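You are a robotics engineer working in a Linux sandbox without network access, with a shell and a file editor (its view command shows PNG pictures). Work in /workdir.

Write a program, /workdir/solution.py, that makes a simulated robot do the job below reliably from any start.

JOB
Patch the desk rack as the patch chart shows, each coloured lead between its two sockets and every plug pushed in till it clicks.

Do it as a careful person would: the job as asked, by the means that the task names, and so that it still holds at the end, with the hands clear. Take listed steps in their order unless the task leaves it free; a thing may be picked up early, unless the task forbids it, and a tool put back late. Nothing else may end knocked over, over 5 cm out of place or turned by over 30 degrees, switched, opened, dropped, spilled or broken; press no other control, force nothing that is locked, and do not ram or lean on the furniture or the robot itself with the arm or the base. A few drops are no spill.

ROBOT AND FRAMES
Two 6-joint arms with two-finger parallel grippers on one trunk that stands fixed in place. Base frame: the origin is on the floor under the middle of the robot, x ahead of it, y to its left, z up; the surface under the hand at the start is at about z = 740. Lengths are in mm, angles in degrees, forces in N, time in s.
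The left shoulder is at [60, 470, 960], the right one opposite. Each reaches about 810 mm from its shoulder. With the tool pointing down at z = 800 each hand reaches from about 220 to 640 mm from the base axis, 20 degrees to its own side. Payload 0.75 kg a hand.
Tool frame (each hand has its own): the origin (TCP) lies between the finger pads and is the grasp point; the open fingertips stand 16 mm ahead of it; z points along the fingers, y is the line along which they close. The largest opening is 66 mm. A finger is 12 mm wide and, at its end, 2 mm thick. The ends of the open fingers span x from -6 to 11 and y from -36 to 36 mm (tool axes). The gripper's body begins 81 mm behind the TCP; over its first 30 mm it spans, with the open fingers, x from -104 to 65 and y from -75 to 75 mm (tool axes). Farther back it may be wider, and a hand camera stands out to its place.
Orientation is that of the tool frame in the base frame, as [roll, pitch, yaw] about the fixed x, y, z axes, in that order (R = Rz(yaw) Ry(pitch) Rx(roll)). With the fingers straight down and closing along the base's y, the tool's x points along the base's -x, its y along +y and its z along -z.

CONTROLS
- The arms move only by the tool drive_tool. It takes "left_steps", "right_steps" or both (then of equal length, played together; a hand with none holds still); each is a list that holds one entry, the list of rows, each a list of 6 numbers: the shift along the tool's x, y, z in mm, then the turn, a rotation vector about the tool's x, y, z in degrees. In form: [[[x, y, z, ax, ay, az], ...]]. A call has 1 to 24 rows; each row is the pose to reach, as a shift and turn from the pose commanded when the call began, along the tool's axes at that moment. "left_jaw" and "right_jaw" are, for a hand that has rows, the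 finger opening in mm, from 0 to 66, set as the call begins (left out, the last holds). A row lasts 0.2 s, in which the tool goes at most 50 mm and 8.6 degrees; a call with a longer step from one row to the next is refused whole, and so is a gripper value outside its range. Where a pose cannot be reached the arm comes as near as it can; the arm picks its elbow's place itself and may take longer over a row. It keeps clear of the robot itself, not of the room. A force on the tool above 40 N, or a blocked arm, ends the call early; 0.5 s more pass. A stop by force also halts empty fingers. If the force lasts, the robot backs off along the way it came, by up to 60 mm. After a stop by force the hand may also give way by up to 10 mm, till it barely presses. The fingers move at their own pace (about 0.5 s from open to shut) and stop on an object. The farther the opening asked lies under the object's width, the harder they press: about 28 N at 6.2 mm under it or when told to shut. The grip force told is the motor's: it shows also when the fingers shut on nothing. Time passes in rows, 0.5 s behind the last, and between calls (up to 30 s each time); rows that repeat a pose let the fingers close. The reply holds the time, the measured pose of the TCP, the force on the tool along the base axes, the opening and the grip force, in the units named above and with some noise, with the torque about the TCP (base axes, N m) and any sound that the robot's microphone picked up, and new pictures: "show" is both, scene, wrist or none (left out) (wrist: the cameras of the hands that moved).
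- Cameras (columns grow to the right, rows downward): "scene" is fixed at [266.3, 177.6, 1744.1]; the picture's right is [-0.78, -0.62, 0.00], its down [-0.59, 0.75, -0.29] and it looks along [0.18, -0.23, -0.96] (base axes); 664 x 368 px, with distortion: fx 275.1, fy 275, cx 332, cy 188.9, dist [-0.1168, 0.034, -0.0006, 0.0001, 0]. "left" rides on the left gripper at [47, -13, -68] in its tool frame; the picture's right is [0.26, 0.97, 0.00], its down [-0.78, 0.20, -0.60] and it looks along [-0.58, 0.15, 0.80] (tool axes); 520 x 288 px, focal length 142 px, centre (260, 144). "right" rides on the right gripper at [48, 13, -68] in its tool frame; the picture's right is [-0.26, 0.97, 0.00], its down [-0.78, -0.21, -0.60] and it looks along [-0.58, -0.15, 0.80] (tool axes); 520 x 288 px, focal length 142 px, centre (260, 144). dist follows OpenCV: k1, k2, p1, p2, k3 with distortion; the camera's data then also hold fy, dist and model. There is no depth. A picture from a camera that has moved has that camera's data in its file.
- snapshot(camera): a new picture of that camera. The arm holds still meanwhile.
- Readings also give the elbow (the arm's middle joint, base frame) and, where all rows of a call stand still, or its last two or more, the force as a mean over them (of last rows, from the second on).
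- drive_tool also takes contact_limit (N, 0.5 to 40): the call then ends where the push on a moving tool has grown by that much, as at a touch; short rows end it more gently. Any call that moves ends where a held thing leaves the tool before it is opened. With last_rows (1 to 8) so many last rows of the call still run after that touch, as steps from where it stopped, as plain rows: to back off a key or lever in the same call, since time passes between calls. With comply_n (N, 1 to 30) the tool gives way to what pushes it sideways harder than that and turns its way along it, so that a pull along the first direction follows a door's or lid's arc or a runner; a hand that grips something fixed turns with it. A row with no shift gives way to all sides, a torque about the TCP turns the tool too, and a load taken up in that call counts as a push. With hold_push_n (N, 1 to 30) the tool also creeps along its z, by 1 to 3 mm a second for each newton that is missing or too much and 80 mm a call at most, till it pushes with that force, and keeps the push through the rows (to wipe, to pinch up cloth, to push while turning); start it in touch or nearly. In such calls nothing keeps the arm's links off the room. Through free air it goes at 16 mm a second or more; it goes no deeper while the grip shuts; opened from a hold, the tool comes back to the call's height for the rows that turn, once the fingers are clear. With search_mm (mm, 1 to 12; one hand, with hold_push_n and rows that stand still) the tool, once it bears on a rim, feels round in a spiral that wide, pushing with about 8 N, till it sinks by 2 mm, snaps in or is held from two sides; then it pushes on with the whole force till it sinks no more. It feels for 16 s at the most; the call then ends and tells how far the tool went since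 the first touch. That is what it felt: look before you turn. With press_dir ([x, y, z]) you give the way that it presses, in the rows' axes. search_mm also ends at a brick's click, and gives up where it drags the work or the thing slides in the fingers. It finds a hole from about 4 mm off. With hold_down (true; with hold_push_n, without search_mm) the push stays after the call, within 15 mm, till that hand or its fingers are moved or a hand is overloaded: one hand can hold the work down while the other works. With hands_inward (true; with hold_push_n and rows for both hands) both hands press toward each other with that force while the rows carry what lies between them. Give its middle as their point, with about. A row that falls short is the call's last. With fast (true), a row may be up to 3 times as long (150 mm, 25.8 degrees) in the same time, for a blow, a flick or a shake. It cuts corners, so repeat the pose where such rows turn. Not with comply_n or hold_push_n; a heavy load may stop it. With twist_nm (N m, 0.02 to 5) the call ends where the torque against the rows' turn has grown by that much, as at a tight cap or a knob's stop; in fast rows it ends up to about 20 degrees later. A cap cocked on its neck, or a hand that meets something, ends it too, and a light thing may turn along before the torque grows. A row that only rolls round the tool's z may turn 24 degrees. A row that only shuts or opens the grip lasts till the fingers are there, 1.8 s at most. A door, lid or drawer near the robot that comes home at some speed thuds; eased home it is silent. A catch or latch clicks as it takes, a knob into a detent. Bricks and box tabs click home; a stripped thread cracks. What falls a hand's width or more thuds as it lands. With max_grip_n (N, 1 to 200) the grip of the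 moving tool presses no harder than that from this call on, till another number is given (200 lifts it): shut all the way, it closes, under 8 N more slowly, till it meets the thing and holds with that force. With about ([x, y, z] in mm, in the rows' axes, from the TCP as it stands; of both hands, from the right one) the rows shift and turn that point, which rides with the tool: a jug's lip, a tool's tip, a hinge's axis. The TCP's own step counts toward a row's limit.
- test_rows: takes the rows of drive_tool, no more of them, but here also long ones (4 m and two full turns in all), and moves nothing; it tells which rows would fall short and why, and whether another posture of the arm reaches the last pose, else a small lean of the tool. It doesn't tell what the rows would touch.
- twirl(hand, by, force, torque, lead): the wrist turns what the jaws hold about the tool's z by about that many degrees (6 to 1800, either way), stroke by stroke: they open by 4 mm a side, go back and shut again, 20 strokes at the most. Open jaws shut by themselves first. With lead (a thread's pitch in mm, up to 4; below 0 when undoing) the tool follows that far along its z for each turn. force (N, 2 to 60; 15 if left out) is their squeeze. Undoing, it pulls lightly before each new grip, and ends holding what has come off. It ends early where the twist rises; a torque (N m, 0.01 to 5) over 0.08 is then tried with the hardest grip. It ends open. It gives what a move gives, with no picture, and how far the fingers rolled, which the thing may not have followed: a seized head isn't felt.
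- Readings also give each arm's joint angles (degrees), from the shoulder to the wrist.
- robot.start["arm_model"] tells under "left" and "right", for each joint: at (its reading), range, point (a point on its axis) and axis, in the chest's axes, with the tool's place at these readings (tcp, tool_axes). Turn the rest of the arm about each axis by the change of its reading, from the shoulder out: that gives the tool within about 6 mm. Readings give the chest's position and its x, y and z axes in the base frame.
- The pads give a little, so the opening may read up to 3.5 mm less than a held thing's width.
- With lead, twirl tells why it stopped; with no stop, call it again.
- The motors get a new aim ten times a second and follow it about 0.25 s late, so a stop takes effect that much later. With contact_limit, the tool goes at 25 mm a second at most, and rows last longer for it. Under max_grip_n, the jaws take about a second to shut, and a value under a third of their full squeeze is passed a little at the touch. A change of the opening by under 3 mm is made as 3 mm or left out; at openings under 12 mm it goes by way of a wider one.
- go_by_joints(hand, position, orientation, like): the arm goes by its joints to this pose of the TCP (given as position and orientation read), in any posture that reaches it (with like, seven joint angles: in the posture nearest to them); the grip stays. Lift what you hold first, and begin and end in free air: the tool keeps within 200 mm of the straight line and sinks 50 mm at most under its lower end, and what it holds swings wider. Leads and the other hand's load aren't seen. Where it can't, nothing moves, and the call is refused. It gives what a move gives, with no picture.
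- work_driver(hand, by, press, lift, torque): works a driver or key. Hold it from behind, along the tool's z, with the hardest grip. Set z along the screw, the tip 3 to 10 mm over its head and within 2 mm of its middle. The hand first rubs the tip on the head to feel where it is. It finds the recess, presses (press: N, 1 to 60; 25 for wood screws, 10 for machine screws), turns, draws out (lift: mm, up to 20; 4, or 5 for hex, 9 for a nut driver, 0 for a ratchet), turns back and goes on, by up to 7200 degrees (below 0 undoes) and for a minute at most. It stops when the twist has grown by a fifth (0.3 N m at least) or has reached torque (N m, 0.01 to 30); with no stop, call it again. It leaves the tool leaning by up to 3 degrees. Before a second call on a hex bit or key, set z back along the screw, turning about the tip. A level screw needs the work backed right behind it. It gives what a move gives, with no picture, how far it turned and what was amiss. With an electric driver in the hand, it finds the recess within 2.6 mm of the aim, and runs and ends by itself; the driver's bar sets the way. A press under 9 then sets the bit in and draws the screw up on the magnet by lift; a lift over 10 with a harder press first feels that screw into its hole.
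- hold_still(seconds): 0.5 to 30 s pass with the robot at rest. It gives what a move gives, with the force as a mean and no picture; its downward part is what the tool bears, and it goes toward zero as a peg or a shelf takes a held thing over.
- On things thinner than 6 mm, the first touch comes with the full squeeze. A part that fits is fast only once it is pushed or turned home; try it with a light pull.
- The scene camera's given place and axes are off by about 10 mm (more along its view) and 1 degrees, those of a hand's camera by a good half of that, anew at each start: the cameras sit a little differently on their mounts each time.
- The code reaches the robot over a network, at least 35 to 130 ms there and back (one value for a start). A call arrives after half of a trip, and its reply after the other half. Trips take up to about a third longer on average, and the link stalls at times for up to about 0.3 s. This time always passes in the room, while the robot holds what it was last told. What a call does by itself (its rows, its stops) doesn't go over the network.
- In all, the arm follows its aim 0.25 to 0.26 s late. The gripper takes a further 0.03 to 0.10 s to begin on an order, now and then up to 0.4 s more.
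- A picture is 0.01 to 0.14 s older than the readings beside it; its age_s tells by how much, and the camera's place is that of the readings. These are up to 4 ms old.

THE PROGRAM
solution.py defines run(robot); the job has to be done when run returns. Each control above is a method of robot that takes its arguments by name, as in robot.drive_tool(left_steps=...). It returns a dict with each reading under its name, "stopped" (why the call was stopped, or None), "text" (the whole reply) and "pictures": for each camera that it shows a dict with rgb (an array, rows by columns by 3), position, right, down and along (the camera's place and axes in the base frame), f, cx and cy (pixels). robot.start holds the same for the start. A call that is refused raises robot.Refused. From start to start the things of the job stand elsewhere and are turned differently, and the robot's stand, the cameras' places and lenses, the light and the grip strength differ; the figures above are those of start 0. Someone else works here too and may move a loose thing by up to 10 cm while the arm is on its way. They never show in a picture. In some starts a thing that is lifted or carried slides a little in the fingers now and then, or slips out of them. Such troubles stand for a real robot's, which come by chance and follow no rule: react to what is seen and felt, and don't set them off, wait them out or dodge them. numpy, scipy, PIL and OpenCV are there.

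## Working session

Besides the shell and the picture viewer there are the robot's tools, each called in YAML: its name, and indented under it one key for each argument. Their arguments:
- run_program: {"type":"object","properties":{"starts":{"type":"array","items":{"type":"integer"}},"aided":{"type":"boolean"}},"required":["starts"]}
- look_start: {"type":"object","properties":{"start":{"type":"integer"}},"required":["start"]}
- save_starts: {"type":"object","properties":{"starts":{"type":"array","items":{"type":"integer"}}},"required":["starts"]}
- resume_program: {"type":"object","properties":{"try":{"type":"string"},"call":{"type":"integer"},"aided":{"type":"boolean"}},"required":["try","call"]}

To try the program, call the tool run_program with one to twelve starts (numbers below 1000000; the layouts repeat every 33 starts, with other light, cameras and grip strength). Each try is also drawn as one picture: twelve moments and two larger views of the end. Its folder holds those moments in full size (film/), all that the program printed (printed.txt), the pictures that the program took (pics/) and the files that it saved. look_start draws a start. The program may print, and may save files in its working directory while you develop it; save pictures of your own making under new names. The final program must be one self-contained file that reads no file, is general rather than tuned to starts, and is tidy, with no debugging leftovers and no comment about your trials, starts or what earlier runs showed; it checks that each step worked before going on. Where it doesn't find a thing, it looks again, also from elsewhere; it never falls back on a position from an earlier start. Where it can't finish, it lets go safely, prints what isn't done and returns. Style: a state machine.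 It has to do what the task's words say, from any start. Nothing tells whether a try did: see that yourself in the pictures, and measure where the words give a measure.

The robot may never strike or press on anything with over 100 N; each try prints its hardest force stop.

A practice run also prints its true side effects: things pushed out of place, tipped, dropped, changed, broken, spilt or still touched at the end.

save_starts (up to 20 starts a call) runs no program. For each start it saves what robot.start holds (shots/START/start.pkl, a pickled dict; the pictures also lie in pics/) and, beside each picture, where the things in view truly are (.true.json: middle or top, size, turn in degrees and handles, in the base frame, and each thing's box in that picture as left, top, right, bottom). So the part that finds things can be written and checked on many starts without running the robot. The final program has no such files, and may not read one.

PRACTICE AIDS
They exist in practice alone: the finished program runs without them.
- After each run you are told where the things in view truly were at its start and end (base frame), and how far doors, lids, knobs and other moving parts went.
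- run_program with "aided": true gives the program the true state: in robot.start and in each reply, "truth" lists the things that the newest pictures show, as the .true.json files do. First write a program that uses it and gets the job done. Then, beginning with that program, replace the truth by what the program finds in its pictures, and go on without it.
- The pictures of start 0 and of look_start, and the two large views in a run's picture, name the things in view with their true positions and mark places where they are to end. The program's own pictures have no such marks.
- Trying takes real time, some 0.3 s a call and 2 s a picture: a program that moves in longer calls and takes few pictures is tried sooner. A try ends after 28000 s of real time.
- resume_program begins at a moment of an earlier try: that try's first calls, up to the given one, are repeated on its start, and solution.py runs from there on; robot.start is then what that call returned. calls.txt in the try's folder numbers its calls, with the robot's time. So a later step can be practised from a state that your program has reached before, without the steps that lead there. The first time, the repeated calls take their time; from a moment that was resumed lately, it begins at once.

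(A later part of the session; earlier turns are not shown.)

run_program:
  starts: [33,34,38,39,40,54,56,57,59,62,63,64]
  aided: true

```text
start 33: the program ran to its end; ended at 882 s after 340 calls; force stops 0; side effects: none; picture: runs/023_start33/film.png
truly, at the start (base frame, mm): red patch lead middle [356.0, 104.0, 744.0]; red patch plug middle [482.0, 100.0, 747.0], turned -104.0 degrees; red patch plug middle [469.0, 49.0, 747.0], turned -104.0 degrees; yellow patch lead middle [345.0, 232.0, 744.0]; yellow patch plug middle [469.0, 208.0, 747.0], turned -113.0 degrees; yellow patch plug middle [449.0, 160.0, 747.0], turned -113.0 degrees; blue patch lead middle [362.0, -219.0, 744.0]; blue patch plug middle [488.0, -202.0, 747.0], turned -94.0 degrees; blue patch plug middle [484.0, -254.0, 747.0], turned -94.0 degrees; white patch lead middle [343.0, -17.0, 744.0]; white patch plug middle [463.0, -57.0, 747.0], turned -120.0 degrees; white patch plug middle [437.0, -102.0, 747.0], turned -120.0 degrees; green patch lead middle [356.0, -354.0, 744.0]; green patch plug middle [481.0, -331.0, 747.0], turned -91.0 degrees; green patch plug middle [479.0, -383.0, 747.0], turned -91.0 degrees
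truly, at the end (base frame, mm): red patch lead middle [413.0, 214.0, 762.0]; red patch plug middle [537.0, 250.0, 774.0], turned -90.0 degrees; red patch plug middle [537.0, 184.0, 774.0], turned -90.0 degrees; yellow patch lead middle [424.0, 73.0, 763.0]; yellow patch plug middle [537.0, 41.0, 774.0], turned -91.0 degrees; yellow patch plug middle [537.0, 116.0, 774.0], turned -89.0 degrees; blue patch lead middle [426.0, -124.0, 759.0]; blue patch plug middle [536.0, -11.0, 774.0], turned -88.0 degrees; blue patch plug middle [537.0, -235.0, 774.0], turned -92.0 degrees; white patch lead middle [430.0, -180.0, 762.0]; white patch plug middle [537.0, -61.0, 774.0], turned -89.0 degrees; white patch plug middle [537.0, -304.0, 774.0], turned -91.0 degrees; green patch lead middle [432.0, -240.0, 764.0]; green patch plug middle [537.0, -111.0, 774.0], turned -88.0 degrees; green patch plug middle [537.0, -369.0, 774.0], turned -92.0 degrees
All leads are patched.

start 34: the program ran to its end; ended at 1190 s after 440 calls; force stops 0; side effects: none; picture: runs/023_start34/film.png
truly, at the start (base frame, mm): red patch lead middle [296.0, 206.0, 745.0]; red patch plug middle [419.0, 211.0, 747.0], turned -98.0 degrees; red patch plug middle [417.0, 164.0, 747.0], turned -99.0 degrees; yellow patch lead middle [335.0, 286.0, 745.0]; yellow patch plug middle [457.0, 319.0, 747.0], turned -86.0 degrees; yellow patch plug middle [461.0, 269.0, 747.0], turned -87.0 degrees; blue patch lead middle [345.0, -96.0, 744.0]; blue patch plug middle [459.0, -41.0, 747.0], turned -77.0 degrees; blue patch plug middle [471.0, -92.0, 747.0], turned -76.0 degrees; white patch lead middle [360.0, 78.0, 744.0]; white patch plug middle [481.0, 115.0, 747.0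], turned -85.0 degrees; white patch plug middle [485.0, 63.0, 747.0], turned -85.0 degrees; green patch lead middle [350.0, -302.0, 744.0]; green patch plug middle [452.0, -227.0, 747.0], turned -65.0 degrees; green patch plug middle [474.0, -274.0, 747.0], turned -65.0 degrees
truly, at the end (base frame, mm): red patch lead middle [414.0, 319.0, 762.0]; red patch plug middle [537.0, 350.0, 774.0], turned -90.0 degrees; red patch plug middle [537.0, 284.0, 774.0], turned -90.0 degrees; yellow patch lead middle [414.0, 178.0, 762.0]; yellow patch plug middle [537.0, 216.0, 774.0], turned -90.0 degrees; yellow patch plug middle [537.0, 140.0, 774.0], turned -90.0 degrees; blue patch lead middle [426.0, -24.0, 761.0]; blue patch plug middle [537.0, 89.0, 774.0], turned -88.0 degrees; blue patch plug middle [537.0, -135.0, 774.0], turned -91.0 degrees; white patch lead middle [429.0, -77.0, 762.0]; white patch plug middle [537.0, 39.0, 774.0], turned -89.0 degrees; white patch plug middle [536.0, -203.0, 774.0], turned -92.0 degrees; green patch lead middle [433.0, -139.0, 764.0]; green patch plug middle [537.0, -11.0, 774.0], turned -88.0 degrees; green patch plug middle [537.0, -269.0, 774.0], turned -92.0 degrees
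All leads are patched.

start 38: the program ran to its end; ended at 891 s after 340 calls; force stops 0; side effects: none; picture: runs/023_start38/film.png
truly, at the start (base frame, mm): red patch lead middle [330.0, 183.0, 746.0]; red patch plug middle [457.0, 180.0, 747.0], turned -103.0 degrees; red patch plug middle [443.0, 123.0, 747.0], turned -106.0 degrees; yellow patch lead middle [356.0, 224.0, 744.0]; yellow patch plug middle [473.0, 272.0, 747.0], turned -80.0 degrees; yellow patch plug middle [482.0, 221.0, 747.0], turned -79.0 degrees; blue patch lead middle [327.0, -183.0, 744.0]; blue patch plug middle [427.0, -116.0, 747.0], turned -59.0 degrees; blue patch plug middle [453.0, -160.0, 747.0], turned -59.0 degrees; white patch lead middle [338.0, 38.0, 744.0]; white patch plug middle [460.0, 72.0, 747.0], turned -86.0 degrees; white patch plug middle [462.0, 21.0, 747.0], turned -87.0 degrees; green patch lead middle [275.0, -276.0, 743.0]; green patch plug middle [397.0, -243.0, 747.0], turned -87.0 degrees; green patch plug middle [400.0, -295.0, 747.0], turned -87.0 degrees
truly, at the end (base frame, mm): red patch lead middle [414.0, 266.0, 761.0]; red patch plug middle [537.0, 300.0, 774.0], turned -90.0 degrees; red patch plug middle [537.0, 234.0, 774.0], turned -90.0 degrees; yellow patch lead middle [424.0, 121.0, 763.0]; yellow patch plug middle [537.0, 90.0, 774.0], turned -91.0 degrees; yellow patch plug middle [537.0, 166.0, 774.0], turned -90.0 degrees; blue patch lead middle [425.0, -70.0, 767.0]; blue patch plug middle [537.0, 39.0, 774.0], turned -87.0 degrees; blue patch plug middle [537.0, -185.0, 773.0], turned -91.0 degrees; white patch lead middle [429.0, -130.0, 763.0]; white patch plug middle [537.0, -11.0, 774.0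], turned -88.0 degrees; white patch plug middle [537.0, -254.0, 774.0], turned -90.0 degrees; green patch lead middle [432.0, -190.0, 766.0]; green patch plug middle [537.0, -61.0, 774.0], turned -88.0 degrees; green patch plug middle [537.0, -319.0, 774.0], turned -92.0 degrees
All leads are patched.

start 39: the program ran to its end; ended at 1128 s after 394 calls; force stops 0; side effects: none; picture: runs/023_start39/film.png
truly, at the start (base frame, mm): red patch lead middle [290.0, 161.0, 745.0]; red patch plug middle [410.0, 120.0, 747.0], turned -120.0 degrees; red patch plug middle [387.0, 83.0, 747.0], turned -118.0 degrees; yellow patch lead middle [310.0, 220.0, 745.0]; yellow patch plug middle [402.0, 304.0, 747.0], turned -61.0 degrees; yellow patch plug middle [431.0, 260.0, 747.0], turned -59.0 degrees; blue patch lead middle [292.0, -141.0, 744.0]; blue patch plug middle [418.0, -129.0, 747.0], turned -96.0 degrees; blue patch plug middle [412.0, -180.0, 747.0], turned -96.0 degrees; white patch lead middle [312.0, 10.0, 744.0]; white patch plug middle [438.0, 15.0, 747.0], turned -100.0 degrees; white patch plug middle [429.0, -36.0, 747.0], turned -100.0 degrees; green patch lead middle [366.0, -257.0, 744.0]; green patch plug middle [492.0, -245.0, 747.0], turned -97.0 degrees; green patch plug middle [486.0, -296.0, 747.0], turned -96.0 degrees
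truly, at the end (base frame, mm): red patch lead middle [414.0, 266.0, 761.0]; red patch plug middle [536.0, 300.0, 774.0], turned -90.0 degrees; red patch plug middle [537.0, 234.0, 774.0], turned -90.0 degrees; yellow patch lead middle [414.0, 130.0, 762.0]; yellow patch plug middle [537.0, 166.0, 774.0], turned -90.0 degrees; yellow patch plug middle [537.0, 90.0, 774.0], turned -90.0 degrees; blue patch lead middle [426.0, -73.0, 762.0]; blue patch plug middle [537.0, 39.0, 774.0], turned -88.0 degrees; blue patch plug middle [537.0, -185.0, 774.0], turned -91.0 degrees; white patch lead middle [429.0, -128.0, 763.0]; white patch plug middle [537.0, -11.0, 774.0], turned -89.0 degrees; white patch plug middle [537.0, -253.0, 774.0], turned -92.0 degrees; green patch lead middle [433.0, -189.0, 764.0]; green patch plug middle [537.0, -61.0, 774.0], turned -88.0 degrees; green patch plug middle [537.0, -319.0, 774.0], turned -92.0 degrees
All leads are patched.

start 40: the program ran to its end; ended at 1677 s after 597 calls; force stops 0; side effects: none; picture: runs/023_start40/film.png
truly, at the start (base frame, mm): red patch lead middle [292.0, 173.0, 744.0]; red patch plug middle [418.0, 182.0, 747.0], turned -98.0 degrees; red patch plug middle [411.0, 130.0, 747.0], turned -98.0 degrees; yellow patch lead middle [281.0, 357.0, 743.0]; yellow patch plug middle [406.0, 340.0, 747.0], turned -109.0 degrees; yellow patch plug middle [389.0, 291.0, 747.0], turned -109.0 degrees; blue patch lead middle [329.0, -130.0, 744.0]; blue patch plug middle [455.0, -115.0, 747.0], turned -95.0 degrees; blue patch plug middle [450.0, -167.0, 747.0], turned -95.0 degrees; white patch lead middle [320.0, 20.0, 744.0]; white patch plug middle [445.0, 42.0, 747.0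], turned -92.0 degrees; white patch plug middle [443.0, -10.0, 747.0], turned -92.0 degrees; green patch lead middle [366.0, -252.0, 744.0]; green patch plug middle [493.0, -247.0, 747.0], turned -99.0 degrees; green patch plug middle [484.0, -298.0, 747.0], turned -99.0 degrees
truly, at the end (base frame, mm): red patch lead middle [413.0, 316.0, 762.0]; red patch plug middle [537.0, 350.0, 774.0], turned -90.0 degrees; red patch plug middle [537.0, 284.0, 774.0], turned -90.0 degrees; yellow patch lead middle [424.0, 169.0, 762.0]; yellow patch plug middle [537.0, 141.0, 774.0], turned -91.0 degrees; yellow patch plug middle [537.0, 216.0, 774.0], turned -89.0 degrees; blue patch lead middle [398.0, -120.0, 750.0]; blue patch plug middle [504.0, -76.0, 747.0], turned -84.0 degrees; blue patch plug middle [537.0, -136.0, 774.0], turned -90.0 degrees; white patch lead middle [429.0, -83.0, 762.0]; white patch plug middle [536.0, 39.0, 774.0], turned -88.0 degrees; white patch plug middle [537.0, -203.0, 774.0], turned -91.0 degrees; green patch lead middle [437.0, -141.0, 770.0]; green patch plug middle [537.0, -269.0, 774.0], turned -91.0 degrees; green patch plug middle [537.0, -11.0, 774.0], turned -88.0 degrees
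Not done or not confirmed: blue plug in socket 6

start 54: the program ran to its end; ended at 1142 s after 381 calls; force stops 0; side effects: none; picture: runs/023_start54/film.png
truly, at the start (base frame, mm): red patch lead middle [291.0, 251.0, 744.0]; red patch plug middle [415.0, 229.0, 747.0], turned -112.0 degrees; red patch plug middle [396.0, 181.0, 747.0], turned -112.0 degrees; yellow patch lead middle [307.0, 363.0, 744.0]; yellow patch plug middle [433.0, 370.0, 747.0], turned -98.0 degrees; yellow patch plug middle [426.0, 319.0, 747.0], turned -98.0 degrees; blue patch lead middle [285.0, -86.0, 746.0]; blue patch plug middle [393.0, -15.0, 747.0], turned -65.0 degrees; blue patch plug middle [397.0, -45.0, 747.0], turned -60.0 degrees; white patch lead middle [316.0, 48.0, 744.0]; white patch plug middle [433.0, 97.0, 747.0], turned -79.0 degrees; white patch plug middle [442.0, 46.0, 747.0], turned -79.0 degrees; green patch lead middle [260.0, -164.0, 745.0]; green patch plug middle [374.0, -123.0, 747.0], turned -82.0 degrees; green patch plug middle [392.0, -176.0, 747.0], turned -85.0 degrees
truly, at the end (base frame, mm): red patch lead middle [364.0, 366.0, 760.0]; red patch plug middle [487.0, 400.0, 774.0], turned -90.0 degrees; red patch plug middle [487.0, 334.0, 774.0], turned -90.0 degrees; yellow patch lead middle [373.0, 228.0, 763.0]; yellow patch plug middle [487.0, 190.0, 774.0], turned -91.0 degrees; yellow patch plug middle [487.0, 266.0, 774.0], turned -89.0 degrees; blue patch lead middle [376.0, 23.0, 762.0]; blue patch plug middle [487.0, 139.0, 774.0], turned -88.0 degrees; blue patch plug middle [487.0, -85.0, 774.0], turned -91.0 degrees; white patch lead middle [379.0, -29.0, 765.0]; white patch plug middle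 [487.0, 89.0, 774.0], turned -88.0 degrees; white patch plug middle [487.0, -154.0, 774.0], turned -91.0 degrees; green patch lead middle [388.0, -90.0, 765.0]; green patch plug middle [487.0, -219.0, 774.0], turned -91.0 degrees; green patch plug middle [487.0, 40.0, 774.0], turned -90.0 degrees
All leads are patched.

start 56: the program ran to its end; ended at 1408 s after 509 calls; force stops 1, the hardest at 40 N; side effects: none; picture: runs/023_start56/film.png
truly, at the start (base frame, mm): red patch lead middle [316.0, 120.0, 744.0]; red patch plug middle [442.0, 131.0, 747.0], turned -97.0 degrees; red patch plug middle [436.0, 79.0, 747.0], turned -97.0 degrees; yellow patch lead middle [335.0, 252.0, 744.0]; yellow patch plug middle [459.0, 278.0, 747.0], turned -90.0 degrees; yellow patch plug middle [459.0, 226.0, 747.0], turned -90.0 degrees; blue patch lead middle [339.0, -219.0, 744.0]; blue patch plug middle [461.0, -184.0, 747.0], turned -86.0 degrees; blue patch plug middle [465.0, -236.0, 747.0], turned -86.0 degrees; white patch lead middle [318.0, -93.0, 744.0]; white patch plug middle [424.0, -24.0, 747.0], turned -69.0 degrees; white patch plug middle [443.0, -73.0, 747.0], turned -69.0 degrees; green patch lead middle [367.0, -387.0, 744.0]; green patch plug middle [491.0, -361.0, 747.0], turned -90.0 degrees; green patch plug middle [491.0, -413.0, 747.0], turned -90.0 degrees
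truly, at the end (base frame, mm): red patch lead middle [369.0, 281.0, 751.0]; red patch plug middle [537.0, 250.0, 774.0], turned -90.0 degrees; red patch plug middle [317.0, 145.0, 747.0], turned 178.0 degrees; yellow patch lead middle [423.0, 94.0, 762.0]; yellow patch plug middle [537.0, 41.0, 774.0], turned -91.0 degrees; yellow patch plug middle [537.0, 116.0, 774.0], turned -90.0 degrees; blue patch lead middle [425.0, -124.0, 762.0]; blue patch plug middle [536.0, -11.0, 774.0], turned -88.0 degrees; blue patch plug middle [536.0, -235.0, 774.0], turned -92.0 degrees; white patch lead middle [428.0, -178.0, 765.0]; white patch plug middle [537.0, -61.0, 774.0], turned -89.0 degrees; white patch plug middle [536.0, -303.0, 774.0], turned -92.0 degrees; green patch lead middle [439.0, -239.0, 766.0]; green patch plug middle [537.0, -369.0, 774.0], turned -91.0 degrees; green patch plug middle [537.0, -111.0, 774.0], turned -88.0 degrees
Not done or not confirmed: red plug in socket 3

start 57: the program ran to its end; ended at 933 s after 359 calls; force stops 0; side effects: none; picture: runs/023_start57/film.png
truly, at the start (base frame, mm): red patch lead middle [359.0, 245.0, 748.0]; red patch plug middle [487.0, 247.0, 747.0], turned -101.0 degrees; red patch plug middle [477.0, 196.0, 747.0], turned -101.0 degrees; yellow patch lead middle [250.0, 301.0, 742.0]; yellow patch plug middle [369.0, 341.0, 747.0], turned -83.0 degrees; yellow patch plug middle [376.0, 290.0, 747.0], turned -83.0 degrees; blue patch lead middle [339.0, -77.0, 744.0]; blue patch plug middle [462.0, -46.0, 747.0], turned -88.0 degrees; blue patch plug middle [464.0, -98.0, 747.0], turned -87.0 degrees; white patch lead middle [336.0, 86.0, 744.0]; white patch plug middle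 [458.0, 121.0, 747.0], turned -86.0 degrees; white patch plug middle [461.0, 69.0, 747.0], turned -86.0 degrees; green patch lead middle [330.0, -312.0, 744.0]; green patch plug middle [428.0, -232.0, 747.0], turned -63.0 degrees; green patch plug middle [452.0, -278.0, 747.0], turned -63.0 degrees
truly, at the end (base frame, mm): red patch lead middle [411.0, 316.0, 769.0]; red patch plug middle [537.0, 350.0, 774.0], turned -90.0 degrees; red patch plug middle [536.0, 284.0, 774.0], turned -90.0 degrees; yellow patch lead middle [424.0, 168.0, 763.0]; yellow patch plug middle [537.0, 140.0, 774.0], turned -91.0 degrees; yellow patch plug middle [537.0, 216.0, 774.0], turned -90.0 degrees; blue patch lead middle [425.0, -25.0, 763.0]; blue patch plug middle [537.0, 89.0, 774.0], turned -88.0 degrees; blue patch plug middle [537.0, -135.0, 774.0], turned -92.0 degrees; white patch lead middle [429.0, -78.0, 764.0]; white patch plug middle [537.0, 39.0, 774.0], turned -89.0 degrees; white patch plug middle [537.0, -203.0, 774.0], turned -91.0 degrees; green patch lead middle [438.0, -138.0, 766.0]; green patch plug middle [536.0, -269.0, 774.0], turned -92.0 degrees; green patch plug middle [537.0, -11.0, 774.0], turned -88.0 degrees
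All leads are patched.

start 59: the program ran to its end; ended at 960 s after 363 calls; force stops 0; side effects: none; picture: runs/023_start59/film.png
truly, at the start (base frame, mm): red patch lead middle [323.0, 84.0, 746.0]; red patch plug middle [444.0, 117.0, 747.0], turned -87.0 degrees; red patch plug middle [449.0, 73.0, 748.0], turned -84.0 degrees; yellow patch lead middle [318.0, 251.0, 744.0]; yellow patch plug middle [433.0, 304.0, 747.0], turned -77.0 degrees; yellow patch plug middle [445.0, 253.0, 747.0], turned -77.0 degrees; blue patch lead middle [321.0, -142.0, 746.0]; blue patch plug middle [447.0, -116.0, 747.0], turned -89.0 degrees; blue patch plug middle [443.0, -166.0, 747.0], turned -90.0 degrees; white patch lead middle [367.0, 8.0, 744.0]; white patch plug middle [491.0, 29.0, 747.0], turned -92.0 degrees; white patch plug middle [489.0, -23.0, 747.0], turned -92.0 degrees; green patch lead middle [344.0, -200.0, 744.0]; green patch plug middle [465.0, -237.0, 747.0], turned -119.0 degrees; green patch plug middle [440.0, -282.0, 747.0], turned -119.0 degrees
truly, at the end (base frame, mm): red patch lead middle [414.0, 267.0, 762.0]; red patch plug middle [537.0, 300.0, 774.0], turned -90.0 degrees; red patch plug middle [537.0, 234.0, 774.0], turned -90.0 degrees; yellow patch lead middle [424.0, 117.0, 762.0]; yellow patch plug middle [537.0, 91.0, 774.0], turned -91.0 degrees; yellow patch plug middle [536.0, 165.0, 773.0], turned -89.0 degrees; blue patch lead middle [426.0, -76.0, 762.0]; blue patch plug middle [537.0, 39.0, 773.0], turned -88.0 degrees; blue patch plug middle [537.0, -185.0, 774.0], turned -91.0 degrees; white patch lead middle [429.0, -130.0, 762.0]; white patch plug middle [537.0, -11.0, 774.0],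 turned -89.0 degrees; white patch plug middle [537.0, -254.0, 774.0], turned -91.0 degrees; green patch lead middle [433.0, -191.0, 765.0]; green patch plug middle [537.0, -61.0, 774.0], turned -88.0 degrees; green patch plug middle [537.0, -319.0, 774.0], turned -92.0 degrees
All leads are patched.

start 62: the program ran to its end; ended at 896 s after 341 calls; force stops 0; side effects: none; picture: runs/023_start62/film.png
truly, at the start (base frame, mm): red patch lead middle [316.0, 67.0, 744.0]; red patch plug middle [434.0, 113.0, 747.0], turned -81.0 degrees; red patch plug middle [442.0, 62.0, 747.0], turned -80.0 degrees; yellow patch lead middle [352.0, 250.0, 744.0]; yellow patch plug middle [465.0, 306.0, 747.0], turned -76.0 degrees; yellow patch plug middle [478.0, 256.0, 747.0], turned -75.0 degrees; blue patch lead middle [304.0, -154.0, 744.0]; blue patch plug middle [427.0, -127.0, 747.0], turned -89.0 degrees; blue patch plug middle [428.0, -179.0, 747.0], turned -89.0 degrees; white patch lead middle [362.0, 28.0, 749.0]; white patch plug middle [489.0, 10.0, 747.0], turned -112.0 degrees; white patch plug middle [470.0, -38.0, 747.0], turned -112.0 degrees; green patch lead middle [346.0, -334.0, 744.0]; green patch plug middle [451.0, -263.0, 747.0], turned -68.0 degrees; green patch plug middle [471.0, -311.0, 747.0], turned -67.0 degrees
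truly, at the end (base frame, mm): red patch lead middle [422.0, 266.0, 764.0]; red patch plug middle [537.0, 234.0, 774.0], turned -90.0 degrees; red patch plug middle [537.0, 300.0, 774.0], turned -90.0 degrees; yellow patch lead middle [424.0, 119.0, 763.0]; yellow patch plug middle [537.0, 90.0, 774.0], turned -91.0 degrees; yellow patch plug middle [537.0, 166.0, 774.0], turned -90.0 degrees; blue patch lead middle [425.0, -74.0, 764.0]; blue patch plug middle [536.0, 39.0, 774.0], turned -88.0 degrees; blue patch plug middle [537.0, -185.0, 774.0], turned -91.0 degrees; white patch lead middle [428.0, -131.0, 767.0]; white patch plug middle [537.0, -11.0, 774.0], turned -89.0 degrees; white patch plug middle [537.0, -254.0, 774.0], turned -90.0 degrees; green patch lead middle [432.0, -190.0, 769.0]; green patch plug middle [537.0, -61.0, 774.0], turned -88.0 degrees; green patch plug middle [537.0, -319.0, 774.0], turned -92.0 degrees
All leads are patched.

start 63: the program ran to its end; ended at 1025 s after 373 calls; force stops 0; side effects: none; picture: runs/023_start63/film.png
truly, at the start (base frame, mm): red patch lead middle [293.0, 41.0, 745.0]; red patch plug middle [383.0, 131.0, 747.0], turned -57.0 degrees; red patch plug middle [409.0, 87.0, 747.0], turned -56.0 degrees; yellow patch lead middle [252.0, 230.0, 744.0]; yellow patch plug middle [376.0, 252.0, 747.0], turned -92.0 degrees; yellow patch plug middle [374.0, 200.0, 747.0], turned -92.0 degrees; blue patch lead middle [281.0, -147.0, 744.0]; blue patch plug middle [398.0, -99.0, 747.0], turned -80.0 degrees; blue patch plug middle [407.0, -150.0, 747.0], turned -79.0 degrees; white patch lead middle [319.0, -1.0, 745.0]; white patch plug middle [441.0, 32.0, 747.0],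 turned -86.0 degrees; white patch plug middle [444.0, -19.0, 747.0], turned -86.0 degrees; green patch lead middle [305.0, -331.0, 744.0]; green patch plug middle [413.0, -266.0, 747.0], turned -71.0 degrees; green patch plug middle [430.0, -315.0, 747.0], turned -71.0 degrees
truly, at the end (base frame, mm): red patch lead middle [372.0, 269.0, 763.0]; red patch plug middle [487.0, 234.0, 774.0], turned -91.0 degrees; red patch plug middle [487.0, 300.0, 774.0], turned -90.0 degrees; yellow patch lead middle [364.0, 127.0, 760.0]; yellow patch plug middle [487.0, 166.0, 774.0], turned -90.0 degrees; yellow patch plug middle [487.0, 90.0, 774.0], turned -90.0 degrees; blue patch lead middle [376.0, -74.0, 761.0]; blue patch plug middle [487.0, 39.0, 774.0], turned -88.0 degrees; blue patch plug middle [487.0, -185.0, 774.0], turned -91.0 degrees; white patch lead middle [379.0, -128.0, 763.0]; white patch plug middle [487.0, -11.0, 774.0], turned -89.0 degrees; white patch plug middle [487.0, -253.0, 774.0], turned -92.0 degrees; green patch lead middle [382.0, -190.0, 770.0]; green patch plug middle [487.0, -61.0, 774.0], turned -88.0 degrees; green patch plug middle [487.0, -319.0, 774.0], turned -92.0 degrees
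All leads are patched.

start 64: the program ran to its end; ended at 994 s after 391 calls; force stops 0; side effects: none; picture: runs/023_start64/film.png
truly, at the start (base frame, mm): red patch lead middle [307.0, 147.0, 744.0]; red patch plug middle [434.0, 152.0, 747.0], turned -100.0 degrees; red patch plug middle [425.0, 101.0, 747.0], turned -100.0 degrees; yellow patch lead middle [363.0, 271.0, 744.0]; yellow patch plug middle [489.0, 282.0, 747.0], turned -97.0 degrees; yellow patch plug middle [483.0, 230.0, 747.0], turned -97.0 degrees; blue patch lead middle [329.0, -81.0, 744.0]; blue patch plug middle [449.0, -124.0, 747.0], turned -122.0 degrees; blue patch plug middle [419.0, -167.0, 747.0], turned -121.0 degrees; white patch lead middle [336.0, -54.0, 747.0]; white patch plug middle [452.0, -15.0, 747.0], turned -84.0 degrees; white patch plug middle [463.0, -56.0, 748.0], turned -81.0 degrees; green patch lead middle [338.0, -318.0, 744.0]; green patch plug middle [444.0, -249.0, 747.0], turned -69.0 degrees; green patch plug middle [463.0, -297.0, 747.0], turned -68.0 degrees
truly, at the end (base frame, mm): red patch lead middle [414.0, 267.0, 761.0]; red patch plug middle [537.0, 300.0, 774.0], turned -90.0 degrees; red patch plug middle [537.0, 234.0, 774.0], turned -90.0 degrees; yellow patch lead middle [425.0, 117.0, 762.0]; yellow patch plug middle [537.0, 90.0, 774.0], turned -90.0 degrees; yellow patch plug middle [537.0, 165.0, 774.0], turned -89.0 degrees; blue patch lead middle [425.0, -77.0, 775.0]; blue patch plug middle [536.0, 39.0, 774.0], turned -88.0 degrees; blue patch plug middle [537.0, -185.0, 774.0], turned -92.0 degrees; white patch lead middle [433.0, -128.0, 768.0]; white patch plug middle [537.0, -11.0, 774.0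], turned 91.0 degrees; white patch plug middle [537.0, -254.0, 774.0], turned 90.0 degrees; green patch lead middle [433.0, -189.0, 777.0]; green patch plug middle [537.0, -61.0, 774.0], turned -88.0 degrees; green patch plug middle [537.0, -319.0, 774.0], turned -92.0 degrees
All leads are patched.
```

```bash
cd /workdir; python od.py 023 40 56; wc -l src/*.py
```

```text
start40 t1672 Not done or not confirmed: blue plug in 
     y305~415 y263/-40~366 r144>1 r121/-64>2 b-153~-153 b-153~-153 b-153~-153 b-153~-152 b-151~-152 b-151~-152 b-153~-153 b-152~-152 b-151~-151 b-150~-150 b-149~-149 b-148~-148 b-147~-148 b-148~-149 b-147~-147 b-206>9 b-134~-133 b-128~-129 b-127~-126 g-335~-365 w2>6 w-75>10 g-290>11 g-372>7 y365>3 y347/50>4
   102 src/a_geometry.py
   143 src/b_picture.py
   178 src/c_rack.py
    53 src/d_fingers.py
   252 src/e_plug.py
    68 src/f_chart.py
   110 src/g_kinematics.py
    57 src/h_errors.py
   205 src/i_arm.py
   174 src/j_cables.py
   204 src/j_grips.py
   292 src/k_plan.py
   552 src/m_job.py
  2390 total
```

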